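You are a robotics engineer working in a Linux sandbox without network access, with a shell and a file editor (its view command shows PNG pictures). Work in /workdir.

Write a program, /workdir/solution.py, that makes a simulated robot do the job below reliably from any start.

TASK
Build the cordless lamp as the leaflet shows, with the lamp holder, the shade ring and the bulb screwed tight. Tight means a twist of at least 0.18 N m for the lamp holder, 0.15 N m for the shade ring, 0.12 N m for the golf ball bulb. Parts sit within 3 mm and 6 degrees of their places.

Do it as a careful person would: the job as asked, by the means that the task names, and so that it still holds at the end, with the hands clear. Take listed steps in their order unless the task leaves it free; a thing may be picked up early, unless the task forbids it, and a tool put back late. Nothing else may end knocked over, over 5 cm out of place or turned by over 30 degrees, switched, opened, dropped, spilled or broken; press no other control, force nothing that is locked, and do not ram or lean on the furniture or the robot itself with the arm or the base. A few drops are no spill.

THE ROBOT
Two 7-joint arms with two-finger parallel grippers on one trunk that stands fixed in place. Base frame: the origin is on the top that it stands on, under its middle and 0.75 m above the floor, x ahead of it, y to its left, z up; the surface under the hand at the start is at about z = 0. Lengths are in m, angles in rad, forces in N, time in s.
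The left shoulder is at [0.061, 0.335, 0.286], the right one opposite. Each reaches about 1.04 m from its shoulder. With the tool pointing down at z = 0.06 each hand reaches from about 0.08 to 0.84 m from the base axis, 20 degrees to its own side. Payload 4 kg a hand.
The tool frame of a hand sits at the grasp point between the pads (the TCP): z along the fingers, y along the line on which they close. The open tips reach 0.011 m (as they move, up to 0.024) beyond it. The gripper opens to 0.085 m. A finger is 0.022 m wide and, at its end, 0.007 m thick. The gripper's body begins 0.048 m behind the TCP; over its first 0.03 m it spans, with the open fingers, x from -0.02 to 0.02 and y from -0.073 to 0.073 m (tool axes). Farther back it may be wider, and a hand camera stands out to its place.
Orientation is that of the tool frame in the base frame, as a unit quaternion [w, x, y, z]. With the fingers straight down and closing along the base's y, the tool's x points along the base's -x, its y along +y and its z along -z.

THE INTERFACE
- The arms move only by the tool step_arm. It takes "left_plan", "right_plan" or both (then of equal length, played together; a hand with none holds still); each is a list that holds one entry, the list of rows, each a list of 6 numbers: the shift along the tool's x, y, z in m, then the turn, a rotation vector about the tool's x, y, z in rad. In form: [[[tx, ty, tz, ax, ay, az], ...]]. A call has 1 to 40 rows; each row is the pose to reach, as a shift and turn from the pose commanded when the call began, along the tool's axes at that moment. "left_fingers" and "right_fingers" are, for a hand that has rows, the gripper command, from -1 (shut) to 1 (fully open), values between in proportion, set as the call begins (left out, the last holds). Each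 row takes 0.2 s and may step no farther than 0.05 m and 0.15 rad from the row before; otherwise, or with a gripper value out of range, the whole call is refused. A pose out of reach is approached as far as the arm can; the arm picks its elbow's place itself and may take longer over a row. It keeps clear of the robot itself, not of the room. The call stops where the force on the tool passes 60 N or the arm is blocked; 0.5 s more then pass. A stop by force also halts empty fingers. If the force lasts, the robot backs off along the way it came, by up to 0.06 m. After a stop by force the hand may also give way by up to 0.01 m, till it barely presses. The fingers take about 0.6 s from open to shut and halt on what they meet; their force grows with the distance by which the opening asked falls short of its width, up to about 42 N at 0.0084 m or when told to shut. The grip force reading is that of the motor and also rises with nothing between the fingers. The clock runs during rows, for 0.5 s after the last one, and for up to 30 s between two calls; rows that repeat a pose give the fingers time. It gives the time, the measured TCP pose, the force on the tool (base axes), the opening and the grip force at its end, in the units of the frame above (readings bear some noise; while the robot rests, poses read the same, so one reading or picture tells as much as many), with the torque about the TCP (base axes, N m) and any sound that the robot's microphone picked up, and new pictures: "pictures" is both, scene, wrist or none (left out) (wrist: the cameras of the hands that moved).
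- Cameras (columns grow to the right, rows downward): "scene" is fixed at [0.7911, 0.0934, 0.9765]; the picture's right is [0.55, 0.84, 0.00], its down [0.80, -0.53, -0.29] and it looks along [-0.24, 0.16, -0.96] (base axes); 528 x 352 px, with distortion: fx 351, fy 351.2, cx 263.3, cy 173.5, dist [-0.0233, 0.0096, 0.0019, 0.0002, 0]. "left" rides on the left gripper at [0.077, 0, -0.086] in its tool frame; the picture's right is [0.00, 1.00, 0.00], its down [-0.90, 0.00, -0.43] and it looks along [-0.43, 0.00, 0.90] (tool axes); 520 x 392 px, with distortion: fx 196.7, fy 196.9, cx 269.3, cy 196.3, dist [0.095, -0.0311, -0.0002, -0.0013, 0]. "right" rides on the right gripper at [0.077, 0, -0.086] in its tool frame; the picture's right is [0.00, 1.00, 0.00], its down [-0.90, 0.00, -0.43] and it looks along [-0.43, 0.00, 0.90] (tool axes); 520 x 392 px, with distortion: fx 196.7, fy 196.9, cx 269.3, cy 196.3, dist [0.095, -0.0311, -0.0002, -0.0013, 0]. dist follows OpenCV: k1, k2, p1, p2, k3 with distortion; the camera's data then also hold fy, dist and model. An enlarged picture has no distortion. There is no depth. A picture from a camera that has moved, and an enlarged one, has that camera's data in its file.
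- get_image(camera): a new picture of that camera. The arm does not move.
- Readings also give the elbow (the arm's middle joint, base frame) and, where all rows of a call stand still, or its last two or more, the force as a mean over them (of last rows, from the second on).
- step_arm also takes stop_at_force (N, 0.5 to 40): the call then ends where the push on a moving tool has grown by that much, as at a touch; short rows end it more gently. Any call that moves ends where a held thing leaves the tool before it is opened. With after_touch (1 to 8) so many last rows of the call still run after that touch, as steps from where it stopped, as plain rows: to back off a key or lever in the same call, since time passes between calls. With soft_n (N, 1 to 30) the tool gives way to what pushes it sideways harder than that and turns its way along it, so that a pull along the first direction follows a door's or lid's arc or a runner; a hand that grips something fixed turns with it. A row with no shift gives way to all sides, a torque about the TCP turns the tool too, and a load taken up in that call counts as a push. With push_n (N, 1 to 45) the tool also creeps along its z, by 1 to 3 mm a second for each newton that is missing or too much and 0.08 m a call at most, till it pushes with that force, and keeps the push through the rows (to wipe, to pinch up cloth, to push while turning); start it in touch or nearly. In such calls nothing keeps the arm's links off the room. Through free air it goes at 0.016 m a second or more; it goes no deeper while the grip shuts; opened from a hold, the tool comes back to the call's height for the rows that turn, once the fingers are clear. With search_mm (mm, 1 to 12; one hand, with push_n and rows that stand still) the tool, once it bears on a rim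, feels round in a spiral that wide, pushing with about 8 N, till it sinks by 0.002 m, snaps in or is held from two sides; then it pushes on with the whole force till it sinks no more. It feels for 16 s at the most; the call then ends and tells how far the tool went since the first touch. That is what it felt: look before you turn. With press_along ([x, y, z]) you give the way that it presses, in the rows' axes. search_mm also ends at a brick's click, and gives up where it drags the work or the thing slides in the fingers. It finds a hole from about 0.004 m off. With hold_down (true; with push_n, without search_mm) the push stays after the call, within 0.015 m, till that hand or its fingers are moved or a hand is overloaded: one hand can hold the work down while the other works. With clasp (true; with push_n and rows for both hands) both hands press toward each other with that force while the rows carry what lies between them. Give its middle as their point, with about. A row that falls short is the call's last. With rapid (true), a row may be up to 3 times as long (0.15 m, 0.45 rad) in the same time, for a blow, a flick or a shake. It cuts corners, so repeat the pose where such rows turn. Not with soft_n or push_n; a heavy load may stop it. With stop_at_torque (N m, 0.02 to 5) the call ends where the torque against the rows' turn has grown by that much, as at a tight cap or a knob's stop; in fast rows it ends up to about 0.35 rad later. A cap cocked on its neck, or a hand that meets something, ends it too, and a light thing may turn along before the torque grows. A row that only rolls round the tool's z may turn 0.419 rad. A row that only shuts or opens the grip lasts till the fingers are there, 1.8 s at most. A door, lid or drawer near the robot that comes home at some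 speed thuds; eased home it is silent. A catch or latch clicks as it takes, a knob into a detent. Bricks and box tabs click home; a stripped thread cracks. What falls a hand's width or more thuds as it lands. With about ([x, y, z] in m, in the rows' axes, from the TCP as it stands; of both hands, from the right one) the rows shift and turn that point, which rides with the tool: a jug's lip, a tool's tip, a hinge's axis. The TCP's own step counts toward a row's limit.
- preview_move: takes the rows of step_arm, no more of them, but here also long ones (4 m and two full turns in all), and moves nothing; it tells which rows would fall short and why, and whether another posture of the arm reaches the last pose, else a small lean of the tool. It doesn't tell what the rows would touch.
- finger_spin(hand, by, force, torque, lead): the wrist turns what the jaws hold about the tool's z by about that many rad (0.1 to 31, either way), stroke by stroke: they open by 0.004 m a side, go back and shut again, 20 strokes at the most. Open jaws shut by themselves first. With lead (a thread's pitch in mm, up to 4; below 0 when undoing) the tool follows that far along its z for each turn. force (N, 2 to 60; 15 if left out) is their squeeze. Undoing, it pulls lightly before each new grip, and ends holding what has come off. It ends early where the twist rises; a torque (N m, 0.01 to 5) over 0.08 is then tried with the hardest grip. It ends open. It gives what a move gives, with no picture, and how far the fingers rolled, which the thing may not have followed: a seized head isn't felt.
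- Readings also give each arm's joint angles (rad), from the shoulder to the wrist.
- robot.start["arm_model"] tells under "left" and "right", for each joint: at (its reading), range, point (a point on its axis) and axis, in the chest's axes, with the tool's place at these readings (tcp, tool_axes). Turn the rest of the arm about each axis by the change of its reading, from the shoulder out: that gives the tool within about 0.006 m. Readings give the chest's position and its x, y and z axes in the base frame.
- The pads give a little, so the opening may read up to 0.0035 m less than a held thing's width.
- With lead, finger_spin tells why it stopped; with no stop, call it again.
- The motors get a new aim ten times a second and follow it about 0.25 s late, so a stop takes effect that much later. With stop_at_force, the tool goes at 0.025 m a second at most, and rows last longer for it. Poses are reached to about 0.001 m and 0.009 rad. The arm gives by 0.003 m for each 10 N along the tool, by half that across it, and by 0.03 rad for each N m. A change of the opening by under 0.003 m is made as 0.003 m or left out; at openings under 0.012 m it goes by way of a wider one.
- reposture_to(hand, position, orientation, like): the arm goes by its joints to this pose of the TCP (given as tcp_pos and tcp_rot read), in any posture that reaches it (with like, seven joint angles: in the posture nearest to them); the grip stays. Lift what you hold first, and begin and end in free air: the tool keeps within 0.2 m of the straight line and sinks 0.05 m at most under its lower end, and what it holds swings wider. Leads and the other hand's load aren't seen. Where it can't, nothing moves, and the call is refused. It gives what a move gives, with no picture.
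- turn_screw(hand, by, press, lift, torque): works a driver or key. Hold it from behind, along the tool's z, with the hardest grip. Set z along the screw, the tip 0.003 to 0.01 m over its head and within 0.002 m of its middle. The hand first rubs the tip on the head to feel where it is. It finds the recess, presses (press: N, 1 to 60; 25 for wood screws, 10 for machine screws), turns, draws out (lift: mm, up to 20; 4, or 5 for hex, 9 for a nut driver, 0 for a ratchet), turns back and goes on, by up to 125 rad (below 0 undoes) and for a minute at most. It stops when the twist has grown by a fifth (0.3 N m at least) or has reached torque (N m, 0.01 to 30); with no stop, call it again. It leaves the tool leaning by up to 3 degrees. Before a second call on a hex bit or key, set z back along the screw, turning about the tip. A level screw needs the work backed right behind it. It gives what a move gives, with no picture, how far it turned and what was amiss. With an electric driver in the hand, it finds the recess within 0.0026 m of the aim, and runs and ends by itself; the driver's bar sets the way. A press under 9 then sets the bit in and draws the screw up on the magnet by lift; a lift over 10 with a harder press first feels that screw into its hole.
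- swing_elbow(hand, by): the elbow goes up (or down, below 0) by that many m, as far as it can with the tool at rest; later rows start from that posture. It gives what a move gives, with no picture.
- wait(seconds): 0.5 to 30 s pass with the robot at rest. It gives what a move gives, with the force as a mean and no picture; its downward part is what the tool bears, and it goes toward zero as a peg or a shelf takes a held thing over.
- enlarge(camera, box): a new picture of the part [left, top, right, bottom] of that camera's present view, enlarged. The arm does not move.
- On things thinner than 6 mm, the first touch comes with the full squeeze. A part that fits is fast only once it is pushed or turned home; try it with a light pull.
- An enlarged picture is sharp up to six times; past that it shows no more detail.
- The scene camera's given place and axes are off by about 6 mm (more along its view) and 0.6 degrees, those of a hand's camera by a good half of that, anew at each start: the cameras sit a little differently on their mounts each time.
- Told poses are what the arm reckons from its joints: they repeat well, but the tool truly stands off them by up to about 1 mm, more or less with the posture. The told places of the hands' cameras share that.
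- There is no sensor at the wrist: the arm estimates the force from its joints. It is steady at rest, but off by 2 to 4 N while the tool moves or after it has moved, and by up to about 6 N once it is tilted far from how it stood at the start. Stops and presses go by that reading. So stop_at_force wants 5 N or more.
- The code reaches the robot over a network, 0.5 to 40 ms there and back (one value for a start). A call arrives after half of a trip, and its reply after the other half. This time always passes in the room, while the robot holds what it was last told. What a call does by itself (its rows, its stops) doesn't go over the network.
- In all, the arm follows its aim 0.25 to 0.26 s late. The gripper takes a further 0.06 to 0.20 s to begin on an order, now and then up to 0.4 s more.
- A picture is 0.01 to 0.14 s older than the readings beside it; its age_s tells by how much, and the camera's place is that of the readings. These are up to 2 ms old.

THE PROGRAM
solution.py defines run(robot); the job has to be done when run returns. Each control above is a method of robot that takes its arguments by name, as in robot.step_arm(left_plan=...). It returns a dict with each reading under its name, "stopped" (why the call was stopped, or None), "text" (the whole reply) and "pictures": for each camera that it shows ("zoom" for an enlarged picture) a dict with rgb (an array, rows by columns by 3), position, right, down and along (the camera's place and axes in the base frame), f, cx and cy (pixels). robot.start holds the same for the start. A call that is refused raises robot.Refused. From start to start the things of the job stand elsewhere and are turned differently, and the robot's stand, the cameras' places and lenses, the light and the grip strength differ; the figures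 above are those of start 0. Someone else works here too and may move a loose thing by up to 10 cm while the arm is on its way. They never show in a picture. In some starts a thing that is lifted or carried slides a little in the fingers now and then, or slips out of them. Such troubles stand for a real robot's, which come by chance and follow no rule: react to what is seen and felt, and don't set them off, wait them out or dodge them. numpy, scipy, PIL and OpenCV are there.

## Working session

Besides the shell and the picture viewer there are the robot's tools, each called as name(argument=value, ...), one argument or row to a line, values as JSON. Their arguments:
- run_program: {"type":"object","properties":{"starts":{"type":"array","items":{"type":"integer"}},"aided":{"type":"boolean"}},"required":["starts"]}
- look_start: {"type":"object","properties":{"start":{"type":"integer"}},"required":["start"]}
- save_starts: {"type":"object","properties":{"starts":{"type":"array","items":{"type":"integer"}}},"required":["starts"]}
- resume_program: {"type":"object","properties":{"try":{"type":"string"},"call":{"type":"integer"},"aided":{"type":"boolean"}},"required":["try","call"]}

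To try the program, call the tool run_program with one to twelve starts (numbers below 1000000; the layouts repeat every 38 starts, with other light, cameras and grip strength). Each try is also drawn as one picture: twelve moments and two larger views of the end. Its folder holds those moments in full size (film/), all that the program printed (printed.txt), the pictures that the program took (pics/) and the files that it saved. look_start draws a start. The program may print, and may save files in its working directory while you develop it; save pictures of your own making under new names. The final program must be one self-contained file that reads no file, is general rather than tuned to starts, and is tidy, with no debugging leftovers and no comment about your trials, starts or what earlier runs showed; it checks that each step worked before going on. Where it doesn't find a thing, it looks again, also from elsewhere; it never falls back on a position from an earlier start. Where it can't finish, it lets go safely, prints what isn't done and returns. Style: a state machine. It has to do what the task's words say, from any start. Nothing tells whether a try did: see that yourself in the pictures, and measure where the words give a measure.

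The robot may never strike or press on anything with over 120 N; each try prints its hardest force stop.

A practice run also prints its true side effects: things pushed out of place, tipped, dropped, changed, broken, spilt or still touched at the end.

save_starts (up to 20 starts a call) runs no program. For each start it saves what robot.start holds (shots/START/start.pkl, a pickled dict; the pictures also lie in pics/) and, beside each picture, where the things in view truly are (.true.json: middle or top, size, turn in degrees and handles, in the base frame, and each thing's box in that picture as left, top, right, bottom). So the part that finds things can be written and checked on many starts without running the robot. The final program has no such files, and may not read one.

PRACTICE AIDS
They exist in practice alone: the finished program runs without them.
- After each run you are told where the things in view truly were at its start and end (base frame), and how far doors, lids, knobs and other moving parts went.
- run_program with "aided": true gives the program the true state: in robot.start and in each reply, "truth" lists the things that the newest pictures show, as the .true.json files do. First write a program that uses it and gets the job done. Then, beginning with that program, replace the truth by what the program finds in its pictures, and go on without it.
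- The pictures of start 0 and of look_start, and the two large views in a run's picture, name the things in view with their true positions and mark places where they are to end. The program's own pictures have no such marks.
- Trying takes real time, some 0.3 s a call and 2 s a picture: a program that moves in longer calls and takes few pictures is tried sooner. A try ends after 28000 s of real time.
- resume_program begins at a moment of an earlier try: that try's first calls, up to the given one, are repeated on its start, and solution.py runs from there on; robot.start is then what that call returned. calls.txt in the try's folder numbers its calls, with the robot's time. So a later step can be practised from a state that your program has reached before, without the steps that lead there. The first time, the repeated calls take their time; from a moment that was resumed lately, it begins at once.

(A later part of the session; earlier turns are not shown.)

```bash
cd /workdir && cat src/p2.py
```

```text
# ------------------------------------------------------------------- parts

def circle(radius, height, count=48):
    """Points of a circle round a part's axis; radius and height in mm."""
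    angles = np.arange(count) * 2 * math.pi / count
    return np.stack([radius * np.cos(angles), radius * np.sin(angles), np.full(count, height)], 1) / 1000


@dataclass(frozen=True)
class Piece:
    """A convex solid of revolution, in mm.

    profile: (radius, height) pairs; outline: how far its silhouette can be trusted;
    creases: (radius, height, outward and upward part of the face's normal, trust).
    """
    profile: tuple
    outline: float
    creases: tuple = ()

    @cached_property
    def cloud(self):
        return np.vstack([circle(r, h) for r, h in self.profile])


@dataclass(frozen=True, eq=False)
class Kind:
    """A kind of part. Lengths in m; heights count from its lower end."""
    name: str
    pieces: tuple
    width: float = 0.0     # where the pads take it
    waist: float = 0.0     # the best height for the pads' middle
    ledge: float = 0.0     # the pads have to reach down to here
    tones: tuple = ()      # ranges of its dim and its middling brightness, relative to the table's
    two_way: bool = False  # fits either way up

    @cached_property
    def height(self):
        return max(h for piece in self.pieces for _, h in piece.profile) / 1000

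    @cached_property
    def radius(self):
        return max(r for piece in self.pieces for r, _ in piece.profile) / 1000

    @cached_property
    def cloud(self):
        return np.vstack([piece.cloud[::3] for piece in self.pieces])


def both_ends(height, *creases):
    """Creases (radius, depth under the end face, trust) at the upper and the lower end."""
    return tuple((r, height * (1 + way) / 2 - way * sunk, 0, way, trust)
                 for way in (1, -1) for r, sunk, trust in creases)


def ball(name, diameter, height):
    radius, half = diameter / 2, height / 2
    steps = np.linspace(-1, 1, 21) * math.asin(half / radius)
    profile = tuple((radius * math.cos(a), half + radius * math.sin(a)) for a in steps)
    return Kind(name, (Piece(profile, 1.0, both_ends(height, (5.75, 0.5, 1.0))),),
                diameter / 1000, half / 1000, half / 1000 - 0.004, ((0.8, 1.2), (1.05, 1.32)), True)


def tube(name, diameter, height):
    radius = diameter / 2
    profile = ((radius - 0.7, 0), (radius, 0.7), (radius, height - 0.7), (radius - 0.7, height))
    ends = both_ends(height, (radius - 0.7, 0, 0.5), (radius, 0.7, 0.7), (6.7, 0, 0.7), (5.75, 1, 1.0))
    return Kind(name, (Piece(profile, 0.25, ends),),
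                diameter / 1000, height / 2000, height / 1000 - 0.006, ((0.0, 0.85), (0.3, 2.0)), True)


COLLAR = Kind("foot collar", (Piece(((20, 0), (20, 9), (12, 18)), 0.25, (
    (20, 9, 0.75, 0.66, 0.7), (12, 18, 0, 1, 1.0), (20, 0, 0, -1, 1.0),
    *both_ends(18, (6.7, 0, 0.7), (5.75, 1, 1.0)))),), 0.040, 0.005, 0.005, ((0.2, 0.75), (0.5, 1.5)))
LARGE_BALL = ball("large ball", 56, 52)
MEDIUM_BALL = ball("medium ball", 48, 43)
SMALL_BALL = ball("small ball", 40, 34)
BALLS = (LARGE_BALL, MEDIUM_BALL, SMALL_BALL)
SPACER = tube("spacer", 24, 12)
SLEEVE = tube("neck sleeve", 19, 24)
HOLDER = Kind("lamp holder", (
    Piece(((11, 0), (11, 14)), 0.7, ((11, 0, 0, -1, 0.5), (5.4, 0, 0, -1, 1.0))),
    Piece(((15.5, 14), (17.7, 19), (17.7, 36)), 1.0),
    Piece(((13.2, 36), (13.2, 56), (12.5, 58)), 0.3, ((12.5, 58, 0, 1, 1.0), (7.4, 57.4, 0, 1, 1.0)))),
    0.035, 0.028, 0.029, ((0.3, 1.1), (1.1, 2.0)))
HOLDER_TOP = Kind("holder's top", (
    Piece(((13.2, 0), (13.2, 2), (12.5, 4)), 0.3, ((12.5, 4, 0, 1, 1.0), (7.4, 3.4, 0, 1, 1.0))),))
RING = Kind("shade ring", (Piece(((19.5, 0), (20.2, 1), (20.2, 14), (19.5, 15)), 1.0, both_ends(
    15, (19.5, 0, 0.7), (14.4, 0, 0.5), (13.3, 1.2, 1.0))),),
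    0.040, 0.013, 0.009, ((0.0, 0.45), (0.15, 0.8)), True)
BULB = Kind("bulb", (
    Piece(((5.5, 0), (6.6, 1.5), (6.6, 14)), 0.7),
    Piece(((10.5, 14), (17.5, 25), (17.5, 36), (14.7, 44), (8, 49), (2, 50)), 1.0)),
    0.035, 0.031, 0.028, ((0.95, 2.0), (1.36, 2.0)))
SHADE = Kind("shade", (Piece(((80, 0), (80, 90)), 0.1, (
    (80, 90, 0, 1, 0.5), (77.7, 90, 0, 1, 0.5), (23.5, 35, 0, 1, 1.0), (14.1, 35, 0, 1, 1.0))),),
    0.002, 0.070, 0.068)
BASE = Kind("lamp base", (Piece(((50, 0), (50, 11)), 0.0), Piece(((58, 11), (58, 15), (52, 20)), 1.0)))
HUB = 0.0235       # radius of the shade's hub
PEG_HEIGHT = 0.024
ROD = Kind("rod", (Piece(((5, 0), (5, 208)), 1.0),))
TOUCH_DOT = Kind("touch dot", (Piece(((8, 0), (8, 6)), 1.0),))
ROD_TIP = Kind("rod tip", (Piece(((5, 0), (5, 8.6), (4.2, 10)), 0.5, ((4.2, 10, 0, 1, 1.0),)),))


@dataclass
class Thing:
    """A part and where it is: the origin is on its axis at its lower end, z is its axis."""
    kind: Kind
    pose: Pose
    score: float = 0.0

    @property
    def axis(self):
        return self.pose.R[:, 2]

    @property
    def middle(self):
        return self.at(self.kind.height / 2)

    def at(self, height):
        return self.pose.p + self.axis * height

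    def cloud(self):
        return self.pose.to_base(self.kind.cloud)


def posed(kind, middle, axis=UP):
    """A thing with its middle and its axis given; the y of its frame is level."""
    axes = turn(UP * bearing(axis)) @ turn([0.0, angle_between(UP, axis), 0.0])
    return Thing(kind, Pose(middle - axes[:, 2] * kind.height / 2, axes))


# ------------------------------------------------------------------ seeing

def camera_frame(picture):
    axes = np.column_stack([picture["right"], picture["down"], picture["along"]])
    return Pose(np.array(picture["position"]), Rotation.from_matrix(axes).as_matrix())


class View:
    """A picture with its camera."""

    def __init__(self, picture, frame):
        self.rgb, self.frame = picture["rgb"], frame
        self.focal = np.array([picture["f"], picture.get("fy", picture["f"])])
        self.centre = np.array([picture["cx"], picture["cy"]])
        self.dist = np.array(picture.get("dist", np.zeros(5)), float)
        self.size = np.array(self.rgb.shape[1::-1])
        image = cv2.GaussianBlur(self.rgb.astype(np.float32), (0, 0), 0.9)
        self.light = image.mean(2)
        red, green, blue = np.moveaxis(np.log(image + 4), 2, 0)
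        red, blue = red - green, blue - green
        self.wood = (red > 0.13) & (red - blue > 0.31) & (self.light > 45)
        self.green = (red < -0.11) & (red > -0.42) & (blue < -0.045) & (self.light > 25)
        self.grey = ~self.green & (red - blue < 0.17) & (red > -0.2)
        self.blurred = {}
        toned = np.sqrt(image + 4)
        self.gx, self.gy = (cv2.Sobel(toned, -1, dx, 1 - dx, scale=0.125) for dx in (1, 0))
        xx, yy, xy = ((a * b).sum(2) for a, b in ((self.gx, self.gx), (self.gy, self.gy), (self.gx, self.gy)))
        self.grain = max(float(np.sqrt(np.percentile(xx + yy, 30))), 0.02)
        self.flow = np.dstack([xx - yy, 2 * xy]) / (xx + yy + (4 * self.grain) ** 2)[..., None]

    def project(self, points):
        local = self.frame.to_local(points)
        flat = np.clip(local[..., :2] / np.maximum(local[..., 2:], 1e-3), -2.0, 2.0)
        if self.dist.any():
            k1, k2, p1, p2, k3 = self.dist
            x, y = flat[..., 0], flat[..., 1]
            rr = np.minimum(x * x + y * y, 3.0)
            gain = 1 + rr * (k1 + rr * (k2 + rr * k3))
            flat = np.stack([x * gain + 2 * p1 * x * y + p2 * (rr + 2 * x * x),
                             y * gain + p1 * (rr + 2 * y * y) + 2 * p2 * x * y], -1)
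        return flat * self.focal + self.centre

    def rays(self, pixels):
        flat = (np.reshape(pixels, (-1, 1, 2)) - self.centre) / self.focal
        flat = cv2.undistortPoints(flat, np.eye(3), self.dist).reshape(-1, 2)
        return unit(np.column_stack([flat, np.ones(len(flat))])) @ self.frame.R.T

    def on_level(self, pixels, height):
        """Where the rays of these pixels meet a level plane."""
        rays = self.rays(pixels)
        return self.frame.p + rays * ((height - self.frame.p[2]) / np.minimum(rays[:, 2:], -1e-3))

    def soft_flow(self, blur):
        """Edge directions, blurred by about so many pixels."""
        blur = round(blur * 2) / 2
        if blur not in self.blurred:
            self.blurred[blur] = cv2.GaussianBlur(self.flow, (0, 0), blur)
        return self.blurred[blur]

    def holds(self, pixels, border=2):
        return ((pixels > border) & (pixels < self.size - 1 - border)).all(-1)

    def pixel_size(self, point):
        return self.frame.to_local(point)[2] / self.focal[0]

    def silhouette(self, thing, grow=0):
        mask = np.zeros(self.rgb.shape[:2], np.uint8)
        for piece in thing.kind.pieces:
            pixels = self.project(thing.pose.to_base(piece.cloud))
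            cv2.fillConvexPoly(mask, cv2.convexHull(pixels.round().astype(np.int32)), 1)
        return widen(mask, grow)


def depth(mask):
    """Distance of each pixel from the outside of a mask."""
    return cv2.distanceTransform(mask.astype(np.uint8), cv2.DIST_L2, cv2.DIST_MASK_PRECISE)


def widen(mask, by):
    """Grows a mask by so many pixels, or shrinks it."""
    return depth(mask == 0) <= by if by >= 0 else depth(mask) > -by


def sample(image, pixels):
    pixels = pixels.astype(np.float32)
    return cv2.remap(image, pixels[..., 0], pixels[..., 1], cv2.INTER_LINEAR)


def edges_of(thing, view, spacing=3.0):
    """Points on the visible edges of a thing, their normals in the picture, and their trust."""
    eye = thing.pose.to_local(view.frame.p)
    pieces = sorted(thing.kind.pieces, key=lambda piece: abs(np.mean(piece.profile, 0)[1] / 1000 - eye[2]))
    found, covers = [], []
    for piece in pieces:
        pixels = view.project(thing.pose.to_base(piece.cloud))
        hull = cv2.convexHull(pixels.astype(np.float32), returnPoints=False)[:, 0]
        loops = [(piece.cloud[hull], None, piece.outline)]
        loops += [(circle(r, h), (out, up), trust) for r, h, out, up, trust in piece.creases]
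        for loop, face, trust in loops:
            loop = np.vstack([loop, loop[:1]])
            path = view.project(thing.pose.to_base(loop))
            run = np.r_[0, np.cumsum(np.linalg.norm(np.diff(path, axis=0), axis=1))]
            count = int(np.clip(run[-1] / spacing, 8, 90))
            stops = (np.arange(count) + 0.5) * run[-1] / count
            points = np.column_stack([np.interp(stops, run, c) for c in loop.T])
            at = view.project(thing.pose.to_base(points))
            along = np.column_stack([np.interp(stops + 1, run, c, period=run[-1])
                                     - np.interp(stops - 1, run, c, period=run[-1]) for c in path.T])
            seen = np.ones(count, bool)
            if face:
                normal = unit(points * [1, 1, 0]) * face[0] + UP * face[1]
                seen &= (normal * unit(eye - points)).sum(1) > 0.15
            for cover in covers:
                side, to = np.roll(cover, -1, 0) - cover, at[:, None] - cover
                inward = unit(side)[:, 0] * to[..., 1] - unit(side)[:, 1] * to[..., 0]
                seen &= inward.min(1) < -1.0
            found.append(np.column_stack([thing.pose.to_base(points), unit(along[:, ::-1] * [1, -1]),
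                                          np.full(count, trust)])[seen])
        covers.append(pixels[hull])
    found = np.vstack(found)
    return found[:, :3], found[:, 3:5], found[:, 5]


def agreement(flow, pixels, normals, trust):
    """How well the picture's edges run along the given ones: about 1 at best, 0 by chance."""
    doubled = np.column_stack([normals[:, 0] ** 2 - normals[:, 1] ** 2, 2 * normals[:, 0] * normals[:, 1]])
    met = sample(flow, pixels.reshape(-1, len(normals), 2))
    return (met * doubled).sum(2) @ trust / trust.sum()


def slide(thing, view, reach):
    """Slides a thing across the view, up to reach, to where its edges agree best with the picture."""
    points, normals, trust = edges_of(thing, view, 4.0)
    extent = reach / view.pixel_size(thing.middle)
    step = max(1.0, extent / 20)
    grid = np.arange(-extent, extent + step, step)
    shifts = np.stack(np.meshgrid(grid, grid), -1).reshape(-1, 2)
    scores = agreement(view.soft_flow(0.7 * step), view.project(points) + shifts[:, None], normals, trust)
    middle = view.project(thing.middle)
    start, end = view.rays([middle, middle + shifts[scores.argmax()]])
    if start[2] < -0.6:
        start, end = start / -start[2], end / -end[2]
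    distance = np.linalg.norm(thing.middle - view.frame.p) / np.linalg.norm(start)
    return Thing(thing.kind, thing.pose.shifted((end - start) * distance), float(scores.max()))


def fit(thing, view, rise=0.0005, lean=0.003, reach=0.002):
    """Pulls a thing's edges onto the picture's. rise and lean: how far its height and axis may give."""
    kind, prior = thing.kind, thing
    size = view.pixel_size(thing.middle)
    give = np.array([1.0, 1.0, rise, lean, lean, lean])
    for share in (1.0, 1.0, 0.7, 0.5, 0.35, 0.25, 0.25):
        points, normals, trust = edges_of(thing, view)
        pixels = view.project(points)
        window = max(2.0, share * reach / size)
        offsets = np.linspace(-window, window, 2 * math.ceil(window * 2) + 1)
        line = pixels[:, None] + normals[:, None] * offsets[:, None]
        slope = np.linalg.norm(sample(view.gx, line) * normals[:, :1, None]
                               + sample(view.gy, line) * normals[:, 1:, None], axis=2)
        peaks = (slope > np.roll(slope, 1, 1)) & (slope >= np.roll(slope, -1, 1))
        peaks[:, [0, -1]] = False
        merit = peaks * slope * np.exp(-(offsets / window) ** 2)
        best = merit.argmax(1)
        strength = (slope * peaks)[np.arange(len(best)), best]
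        miss = offsets[best]
        weight = trust * view.holds(pixels) * strength ** 2 / (strength ** 2 + (4 * view.grain) ** 2)
        moves = np.hstack([np.tile(np.eye(3), (len(points), 1, 1)),
                           np.cross(np.eye(3), (points - thing.middle)[:, None])])
        J = ((view.project(points[:, None] + 1e-5 * moves) - pixels[:, None]) * normals[:, None]).sum(2) / 1e-5
        drift = np.r_[thing.middle - prior.middle, np.cross(prior.axis, thing.axis)]
        noise = max(1.5, 0.0006 / size)
        change = np.zeros(6)
        for _ in range(4):
            w = weight / (1 + ((miss - J @ change) / (0.4 * window)) ** 2) / noise ** 2
            change = np.linalg.solve((J.T * w) @ J + np.diag(give ** -2), (J.T * w) @ miss - drift / give ** 2)
        thing = posed(kind, thing.middle + change[:3], turn(change[3:]) @ thing.axis)
    points, normals, trust = edges_of(thing, view)
    thing.score = float(agreement(view.flow, view.project(points), normals, trust)[0])
    return thing


def around(count, lean):
    """Directions that lean so far from the vertical, all round."""
    return [turn(UP * 2 * math.pi * i / count) @ [math.sin(lean), 0.0, math.cos(lean)] for i in range(count)]


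def resting(kind, spot, axis):
    """A thing with its middle over spot and its lowest point at spot's height."""
    thing = posed(kind, spot, axis)
    return Thing(kind, thing.pose.shifted(UP * (spot[2] - thing.cloud()[:, 2].min())))


def stances(kind, toppled):
    """The axes with which a part may be met."""
    if kind is BULB:
        return [UP] + around(40, math.pi / 2)
    if not toppled or kind in (SHADE, BASE):
        return [UP]
    if kind.two_way:
        return [UP] + around(24, math.pi / 2)[:12] + around(8, 0.4) + around(12, 0.8)
    return [UP, -UP] + around(24, math.pi / 2)


def best_fit(guesses, view, reach, rise, lean, lead=0.04):
    """Fits the first guess and the likeliest others, which have to beat its score by lead."""
    first, *others = (slide(guess, view, reach) for guess in guesses)
    best = fit(first, view, rise, lean)
    bar = best.score + lead
    for guess in sorted(others, key=lambda thing: -thing.score)[:3]:
        guess = fit(guess, view, rise, max(lean, 0.2))
        if guess.score > bar:
            best, bar = guess, guess.score
    return best


def ground_of(view, size):
    """Pixels of table and tray; small islands of wood, such as pegs, are left out."""
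    return view.green | union(blobs(view.wood, (0.03 / size) ** 2), view.wood.shape)


def plausible(thing, view, ground):
    """From 0 to 1: the thing stands free on table or tray, and has the tones of its kind."""
    kind, size = thing.kind, view.pixel_size(thing.middle)
    if kind is SHADE:
        return 1.0
    inside = view.silhouette(thing)
    halo = widen(inside, 0.006 / size) & ~widen(inside, 0.002 / size)
    inside = widen(inside, -0.002 / size)
    if not inside.any() or not (halo & ground).any():
        return 0.0
    value = min(1.0, 0.35 + 0.8 * ground[halo].mean())
    light = view.light[inside]
    table = np.median((view.light / np.where(view.green, 0.67, 1.0))[ground])
    for tone, (low, high) in zip(np.percentile(light, [10, 50]), kind.tones):
        excess = max(min(low * table, 240) - tone, tone - high * table, 0) / table
        value *= math.exp(-(excess / 0.2) ** 2)
    return value * min(1.0, view.grey[inside].mean() / 0.35)


def spots(other, size):
    """Middles and half widths of the blobs of a mask."""
    other = widen(widen(other, 0.003 / size), -0.003 / size)
    other = ~union(blobs(~other, (0.034 / size) ** 2), other.shape)
    deep = cv2.GaussianBlur(depth(np.pad(other, 1))[1:-1, 1:-1], (0, 0), 1.0) * size
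    peaks = (deep == cv2.dilate(deep, np.ones((9, 9)))) & (deep > 0.0033) & (deep < 0.075)
    found = []
    for y, x in sorted(zip(*np.nonzero(peaks)), key=lambda at: -deep[at]):
        if all(np.hypot(x - u, y - v) * size > max(half, 0.012) for (u, v), half in found):
            found.append(((x, y), deep[y, x]))
    return found


def hull_of(mask):
    hull = np.zeros(mask.shape, np.uint8)
    if mask.any():
        cv2.fillConvexPoly(hull, cv2.convexHull(cv2.findNonZero(mask.astype(np.uint8))), 1)
    return hull > 0


def blobs(mask, least):
    """The connected pieces of a mask that have at least so many pixels, largest first."""
    count, labels, stats, _ = cv2.connectedComponentsWithStats(mask.astype(np.uint8), connectivity=4)
    areas = stats[:, cv2.CC_STAT_AREA]
    return [labels == i for i in sorted(range(1, count), key=lambda i: -areas[i]) if areas[i] >= least]


def trays_of(green, size):
    """Fills in the trays from those of their pixels that show."""
    return union([hull_of(piece) for piece in blobs(widen(green, -0.002 / size), (0.06 / size) ** 2)], green.shape)


def union(masks, shape):
    return np.any([np.zeros(shape, bool), *masks], 0)


def covered(view, things, margin):
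    """The pixels that these things take up."""
    return union([view.silhouette(thing, margin / view.pixel_size(thing.middle)) for thing in things],
                 view.light.shape)


def recognise(view, kinds, known=(), toppled=False):
    """The things of these kinds that a view from above shows beside the known ones, likeliest first."""
    size = view.pixel_size(view.on_level(view.size / 2, 0.02)[0])
    ground = ground_of(view, size)
    table = widen(hull_of(widen(ground, -0.012 / size)), 0.04 / size)
    found = []
    for pixel, half in spots(table & ~ground & ~covered(view, known, 0.004), size):
        for kind in kinds:
            expected = HUB if kind is SHADE else kind.radius
            if not 0.5 * min(expected, kind.height) < half < 1.35 * expected + 0.004:
                continue
            spot = level(view.on_level(pixel, 0.003 + min(kind.height / 2, 0.035))[0], 0.003)
            thing = best_fit([resting(kind, spot, axis) for axis in stances(kind, toppled)],
                             view, 0.014, 0.002, 0.03, -0.1 if kind is BULB else 0.04)
            if thing.score > 0.4 and view.holds(view.project(thing.middle), 0.01 / size):
                thing.score *= plausible(thing, view, ground)
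                found.append(thing)
    return apart(sorted((thing for thing in found if thing.score > 0.45), key=lambda thing: -thing.score))


def clutter(view, known):
    """Pegs and whatever else stands on the trays beside the known things."""
    size = view.pixel_size(view.on_level(view.size / 2, 0.02)[0])
    hidden = covered(view, known, 0.002)
    trays = trays_of(view.green & ~hidden, size)
    return [posed(tube("peg", 2000 * half + 2, PEG_HEIGHT * 1000), view.on_level(pixel, PEG_HEIGHT / 2)[0])
            for pixel, half in spots(trays & ~view.green & ~hidden, size)]


def overlap(a, b):
    return span(a.middle, b.middle) < 0.75 * (a.kind.radius + b.kind.radius)


def apart(things):
    """Drops each thing that would stand inside an earlier one."""
    kept = []
    for thing in things:
        if not any(overlap(thing, other) for other in kept):
            kept.append(thing)
    return kept


def darkest_dot(view, base):
    """Where the touch dot lies on the base, and how dark it is against its surroundings."""
    places = base.pose.to_base(circle(39, 20, 180))[:, None]
    dot = sample(view.light, view.project(places + circle(3.5, 0, 8))).mean(1)
    beside = np.percentile(sample(view.light, view.project(places + circle(9, 0, 16))), 15, axis=1)
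    best = (dot / (beside + 1)).argmin()
    return places[best, 0], dot[best] / (beside[best] + 1)
```

```bash
cd /workdir && cat src/p3.py
```

```text
def mount_error(sightings):
    """How a hand's camera really sits, from its rays to marks on the lamp's axis.

    sightings: (camera frame as told, the mark as found by it). Also gives the axis and the worst miss.
    """
    def misses(x):
        error = Pose(x[:3], turn(x[3:6]))
        sideways = []
        for told, mark in sightings:
            seen, expected = told.to_local(mark), (told @ error).to_local(level(x[6:], mark[2]))
            sideways.append(expected[:2] - seen[:2] * expected[2] / seen[2])
        return np.r_[np.ravel(sideways) / 0.0004, x[:3] / 0.003, x[3:6] / 0.005]

    best = least_squares(misses, np.r_[np.zeros(6), sightings[0][1][:2]], loss="soft_l1", x_scale=0.001)
    return Pose(best.x[:3], turn(best.x[3:6])), level(best.x[6:], 0.0), 0.0004 * abs(best.fun[:-6]).max()


# ------------------------------------------------------------ keeping clear

def tip_reach(width):
    """How far the finger tips stand beyond the TCP at this opening."""
    return -0.03315 + math.sqrt(0.05715 ** 2 - (width / 2 - 0.0062) ** 2)


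def block(x, y, z, step, radius):
    """Spheres (x, y, z, radius) that fill a box; all given in mm."""
    stops = [np.linspace(a, b, 1 + math.ceil((b - a) / step)) for a, b in (x, y, z)]
    return np.stack(np.meshgrid(*stops, radius), -1).reshape(-1, 4) / 1000


@lru_cache
def hand_shape(width):
    """Spheres that cover the hand, in the tool frame. Those of the finger ends have no radius."""
    half, tip = width * 500, tip_reach(width) * 1000
    finger = np.vstack([
        block((-11, 11), (half, half + 7), (tip - 38, tip), 7, 0),
        block((-11, 11), (half + 13.5, half + 13.5), (tip - 38, tip - 6.5), 7, 0),
        block((-13, 13), (half + 1, half + 31), (tip - 57, tip - 38), 10, 2),
        block((-18, 18), (42, max(64, half + 30)), (-93, tip - 57), 14, 4)])
    palm = block((-18, 18), (-38, 38), (-98, -50), 12, 4)
    motor = block((-53, -33), (-15, 15), (-126, -89), 13, 5)
    camera = block((-8, 8), (-10, 10), (-22, -4), 5, 5)
    camera[:, :3] = camera[:, :3] @ turn([0.0, -0.44, 0.0]).T + [0.076, 0.0, -0.0935]
    bracket = block((30, 70), (-10, 10), (-135, -120), 14, 7)
    module = block((36, 74), (-46, 46), (-167, -148), 16, 8)
    wrist = block((0, 0), (0, 0), (-310, -150), 27, 52)
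    return np.vstack([finger, finger * [1, -1, 1, 1], palm, motor, camera, bracket, module, wrist,
                      block((-24, 24), (-24, 24), (-120, -120), 24, 15)])


def load_shape(held):
    """Spheres that cover a held thing, in the tool frame."""
    points = np.vstack([held.kind.cloud * [share, share, 1] for share in (1.0, 0.66, 0.33)])
    return np.column_stack([held.pose.to_base(points), np.zeros(len(points))])


def columns(thing):
    """Upright tubes (x, y, inner radius, outer radius, top) that cover a thing."""
    if thing.kind is SHADE:
        return [(*thing.middle[:2], 0.0777, SHADE.radius, thing.cloud()[:, 2].max()),
                (*thing.middle[:2], -1.0, SHADE.radius, thing.at(0.0355)[2])]
    lean = math.hypot(*thing.axis[:2])
    rims = [(thing.at(h / 1000), r / 1000) for piece in thing.kind.pieces
            for r, h in piece.profile[::-1][::1 + len(piece.profile) // 8]]
    if lean < 0.02 and len(rims) <= 4:
        return [(*thing.middle[:2], -1.0, thing.kind.radius, max(at[2] for at, _ in rims))]
    return [(*at[:2], -1.0, radius, at[2] + radius * lean) for at, radius in rims]


class Terrain:
    """What lies below the hand: table, trays, and high ground wherever neither has been seen."""
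    CELL = 0.0025
    CORNER = np.array([-0.25, -1.15])
    SHAPE = (560, 920)
    HIGH = 0.275    # the leaflet and the furniture round the table stay below this
    LOOSE = 0.1     # and so do loose parts below this
    FLOOR, RIM = 0.005, 0.015
    WOOD, TRAY, VAGUE = 1, 2, 3

    def __init__(self):
        self.labels = np.zeros(self.SHAPE, np.uint8)
        self.places = np.dstack([*(np.indices(self.SHAPE) * self.CELL + self.CORNER[:, None, None]),
                                 np.full(self.SHAPE, 0.01)])
        self.table, self.trays, self.scanned = np.zeros((3, *self.SHAPE), bool)
        self.pending = np.ones(self.SHAPE, bool)
        self.layers = [(self.HIGH, np.full(self.SHAPE, -1.0))]

    def cells(self, points):
        index = np.rint((points[..., :2] - self.CORNER) / self.CELL).astype(int)
        return tuple(np.moveaxis(np.clip(index, 0, np.array(self.SHAPE) - 1), -1, 0))

    def paint(self, view, things, sharp):
        """Enters what a view shows of table and trays. Only a sharp view overrules earlier ones."""
        shown = np.select([covered(view, things, 0.004), view.green, view.wood],
                          [0, self.TRAY if sharp else self.VAGUE, self.WOOD])
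        pixels = view.project(self.places)
        seen = view.holds(pixels) & (unit(view.frame.p - self.places)[..., 2] > 0.55)
        column, row = pixels[seen].round().astype(int).T
        new, old = shown[row, column], self.labels[seen]
        self.labels[seen] = np.where((old == 0) | (new > 0) & sharp, new, old)
        if sharp:
            inner = widen(seen, -0.03 / self.CELL)
            self.scanned |= inner
            self.pending &= ~inner
            for thing in things:
                self.labels[self.within(thing.middle, thing.kind.radius + 0.005) & (self.labels == 0)] = self.VAGUE
        self.rebuild()

    def within(self, spot, radius):
        return np.hypot(self.places[..., 0] - spot[0], self.places[..., 1] - spot[1]) < radius

    def next_pending(self, thorough):
        """The spot round which most still wants a look: of the trays' surroundings, or of all the table."""
        wanted = self.pending & self.table & (self.layers[0][1] > 0.01)
        if not thorough:
            wanted &= widen(widen(self.labels >= self.TRAY, -0.02 / self.CELL), 0.09 / self.CELL)
        weight = cv2.GaussianBlur(wanted[::4, ::4].astype(np.float32), (0, 0), 9)
        if weight.max() < (0.03 if thorough else 0.07):
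            return None
        spot = self.places[::4, ::4][np.unravel_index(weight.argmax(), weight.shape)]
        self.pending &= ~self.within(spot, 0.1)
        return spot

    def rebuild(self):
        def grown(mask, by):
            return widen(mask, by / self.CELL)

        def distance(mask):
            return np.clip((depth(~mask) - depth(mask)) * self.CELL, -1.0, 1.0)

        solid = grown(grown(grown(self.labels > 0, 0.008), -0.028), 0.02)
        pieces = blobs(solid, 1)
        if not pieces:
            return
        self.table = hull_of(pieces[0])
        self.trays = grown(trays_of((self.labels == self.TRAY) & self.table, self.CELL), 0.003)
        strange = grown(grown(~(self.trays | (self.labels > 0) & self.table), -0.035), 0.04)
        standing = strange & grown(self.table, -0.025)
        high = strange & (grown(standing, 0.1) | ~grown(self.table, 0.06))
        self.layers = [(self.HIGH, distance(high)), (self.LOOSE, distance(~self.scanned)),
                       (self.RIM, distance(self.trays & ~grown(self.trays, -0.008))),
                       (self.FLOOR, distance(self.trays))]

    def height(self, spot):
        """Of the surface that a thing stands on there."""
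        return self.FLOOR if self.trays[self.cells(spot)] else 0.0

    def gaps(self, spheres, tubes=()):
        """Room round each sphere, up to 0.04. Heights are known better than places, and count twice."""
        x, y, z, radius = spheres.reshape(-1, 4).T
        bottom = z - radius
        gap = np.minimum(2 * bottom, 0.04)
        cells = self.cells(spheres.reshape(-1, 4))
        for top, distance in self.layers:
            gap = np.minimum(gap, np.maximum(distance[cells] - radius, 2 * (bottom - top)))
        for u, v, inner, outer, top in tubes:
            near = np.flatnonzero((bottom < top + 0.02) & (abs(x - u) < outer + 0.1))
            off = np.hypot(x[near] - u, y[near] - v)
            aside = np.maximum(off - outer, inner - off) - radius[near]
            gap[near] = np.minimum(gap[near], np.maximum(aside, 2 * (bottom[near] - top)))
        return gap.reshape(spheres.shape[:-1])


@dataclass
class Grasp:
    """A tool pose at a part, the opening with which the hand comes or goes, and how good it is."""
    pose: Pose
    opening: float
    merit: float


class Planner:
    """Chooses grasps and ways for one arm that keep clear of the terrain and of the given tubes."""
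    TILTS = np.radians([50, 40, 30, 15, 0, -15, -30, -40, -50, 62, 75])
    HOVER = 0.055

    def __init__(self, chain, terrain, tubes):
        self.chain, self.terrain, self.tubes = chain, terrain, tubes

    def hand_gaps(self, p, R, shape):
        centres = p[:, None] + shape[:, :3] @ R.transpose(0, 2, 1)
        return self.terrain.gaps(np.dstack([centres, np.tile(shape[:, 3], (len(p), 1))]), self.tubes)

    def forearm_gap(self, q):
        points = self.chain.forward(q)[2]
        shares = np.linspace(0.15, 1.0, 6)[:, None]
        centres = points[:, 5, None] + shares * (points[:, 3] - points[:, 5])[:, None]
        return self.terrain.gaps(np.dstack([centres, np.full(centres.shape[:2], 0.06)])).min(1)

    def rate(self, poses, widths, rise):
        """Merits of tool poses that are entered from so much above; -inf where that can't be done."""
        merit = np.full(len(poses), -np.inf)
        p, R = np.array([pose.p for pose in poses]), np.array([pose.R for pose in poses])
        shape = np.vstack([hand_shape(width) for width in widths])
        gaps = self.hand_gaps(p, R, shape)
        free = np.flatnonzero(gaps.min(1) > 0.002)
        if len(free):
            low, low_margin = self.chain.solve([poses[i] for i in free])
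            high, high_margin = self.chain.solve([poses[i].shifted(UP * rise) for i in free])
            margin = np.minimum(low_margin, high_margin)
            sound = (margin > 0.12) & (abs(high - low).max(1) < 0.5 + 3 * rise) & (self.forearm_gap(low) > 0.02)
            beside = gaps[free][:, shape[:, 3] > 0].min(1)
            merit[free] = np.where(sound, np.minimum(gaps[free].min(1) / 0.004, 1.0) + 0.7 * beside / 0.04
                                   + np.minimum(margin / 0.6, 1.0), -np.inf)
        return merit

    def best(self, pose, grips, width, opening, rise):
        """The best tool pose among these grips, each tried all round the axis of a part's pose."""
        poses = [pose @ spun(angle) @ grip for grip in grips for angle in np.arange(24) * math.pi / 12]
        poses = [pose for pose in poses if pose.R[2, 2] < -0.15]
        if not poses:
            return Grasp(pose, opening, -np.inf)
        merits = self.rate(poses, (width + 0.006, opening), rise)
        return Grasp(poses[merits.argmax()], opening, merits.max())

    def placement(self, seat, grip, rise):
        """The best way to bring a part to its seat, when the tool has this pose in the part's frame."""
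        return self.best(seat.pose, [grip], seat.kind.width, seat.kind.width + 0.008, rise)

    def grasp(self, thing, favourite, onward):
        """The best grasp. favourite: the best tilt of the tool; onward: a grip's merit for what follows."""
        kind, best = thing.kind, Grasp(thing.pose, 0.0, -np.inf)
        ends = [thing]
        if kind.two_way and thing.axis[2] < 0.7:
            ends.append(posed(kind, thing.middle, -thing.axis))
        for tilt in self.TILTS:
            ways = grips(kind, tilt)
            extra = onward(ways[0][1][0]) - 3 * abs(tilt - favourite) if ways else -np.inf
            for (cost, sides), (spare, tight), end in product(ways, ((0.016, 0.0), (0.008, 0.5)), ends):
                if extra - cost - tight + 2.7 > best.merit:
                    opening = kind.width + (0.028 if kind is SHADE else spare)
                    grasp = self.best(end.pose, sides, kind.width, opening, self.HOVER)
                    grasp.merit += extra - cost - tight
                    best = max(best, grasp, key=lambda grasp: grasp.merit)
        return best

    def viewpoint(self, mount, point, distance, slants):
        """A tool pose whose camera looks at a point from so far, at the first slant that can be reached."""
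        outward = bearing(point - self.chain.shoulder)
        poses = []
        for slant, aside in product(slants, (0.0, 0.8, -0.8, 1.6, -1.6)):
            axes = tool_axes(outward + aside, slant + 0.14)
            poses.append(Pose(point - tool_axes(outward + aside, slant)[:, 2] * distance - axes @ mount.p, axes))
        room = self.hand_gaps(np.array([pose.p for pose in poses]), np.array([pose.R for pose in poses]),
                              hand_shape(FULL_OPEN)).min(1)
        sound = np.flatnonzero((self.chain.solve(poses)[1] > 0.2) & (room > 0.03))
        return poses[sound[0]] if len(sound) else None

    def free_spots(self, kind, near):
        """Places on the table with room for a part and the fingers, the handiest first."""
        terrain = self.terrain
        spots = terrain.places[::16, ::16][widen(terrain.table, -0.06 / terrain.CELL)[::16, ::16]]
        spots = np.array([level(spot, terrain.height(spot)) for spot in spots])
        radius = max(kind.radius, kind.height / 2) + 0.025
        room = terrain.gaps(np.column_stack([spots + UP * (radius + 0.003), np.full(len(spots), radius)]), self.tubes)
        return sorted(spots[room > 0.002], key=lambda spot: abs(span(spot, self.chain.shoulder) - 0.52)
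                      + 0.3 * span(spot, near))

    def route(self, start, q, goal, shape):
        """Tool poses from start to goal: up, across by the joints, and down. None if there is no way."""
        rises = (0.0, 0.03, 0.07, 0.12, 0.18, 0.25, 0.33)
        tops = [start.shifted(UP * rise) for rise in rises]
        firsts, misses = self.chain.refine(np.tile(q, (len(rises), 1)), np.array([top.p for top in tops]),
                                           np.array([top.R for top in tops]), 12, 0.0)
        ends = [goal.shifted(UP * rise) for rise in rises]
        lasts, margins = self.chain.solve(ends)
        ups = self.stages(tops, (misses < 0.002) & (self.chain.margin(firsts) > -0.05), shape)
        downs = self.stages(ends, margins > 0.05, shape)
        for i, j, arch in sorted(product(ups, downs, (0.0, 0.25, 0.5)),
                                 key=lambda way: rises[way[0]] + rises[way[1]] + way[2]):
            share = np.linspace(0, 1, 3 + int(abs(lasts[j] - firsts[i]).max() / 0.03 + 40 * arch))[:, None]
            path = firsts[i] + share * (lasts[j] - firsts[i])
            path += arch * np.sin(math.pi * share) * [0, -1, 0, 0, 0, 0.5, 0]
            p, R = self.chain.forward(path)[:2]
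            if (self.chain.margin(path[1:]).min() > -0.05 and self.forearm_gap(path).min() > 0.02
                    and self.hand_gaps(p, R, shape).min() > 0.025):
                rows = np.maximum(np.linalg.norm(np.diff(p, axis=0), axis=1) / 0.032,
                                  np.linalg.norm(rotvec(R[1:] @ R[:-1].transpose(0, 2, 1)), axis=1) / 0.105)
                marks = np.flatnonzero(np.diff(np.floor(np.cumsum(rows)))) + 1
                return [tops[i]] * 2 + [Pose(p[k], R[k]) for k in marks] + [ends[j]] * 2 + [goal]
        return None

    def stages(self, poses, reachable, shape):
        """Those of a rising row of poses that can be reached and leave room to move sideways."""
        room = self.hand_gaps(np.array([pose.p for pose in poses]), np.array([pose.R for pose in poses]), shape)
        return np.flatnonzero(np.cumprod(reachable) * (room.min(1) > 0.025))


def grips(kind, tilt):
    """Tool poses in a part's frame that take it with this tilt, in groups, each with a cost."""
    ways = []
    for inset, lift in ((0.009, 0.0), (0.009, 0.003), (0.005, 0.0)):
        axes = tool_axes(0.0, tilt)
        corner = inset * math.cos(tilt) + 0.011 * abs(math.sin(tilt))
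        contact = min(inset / math.cos(tilt), 0.011 / max(abs(math.sin(tilt)), 0.01))
        height = max(kind.waist, corner + 0.002) + lift
        if height - contact <= kind.ledge:
            sides = (0.0789, -0.0789) if kind is SHADE else (0.0,)
            back = axes[:, 2] * (tip_reach(kind.width) - inset)
            ways.append((120 * lift + 150 * (0.009 - inset),
                         [Pose(np.array([0.0, side, height]) - back, axes) for side in sides]))
    return ways
```

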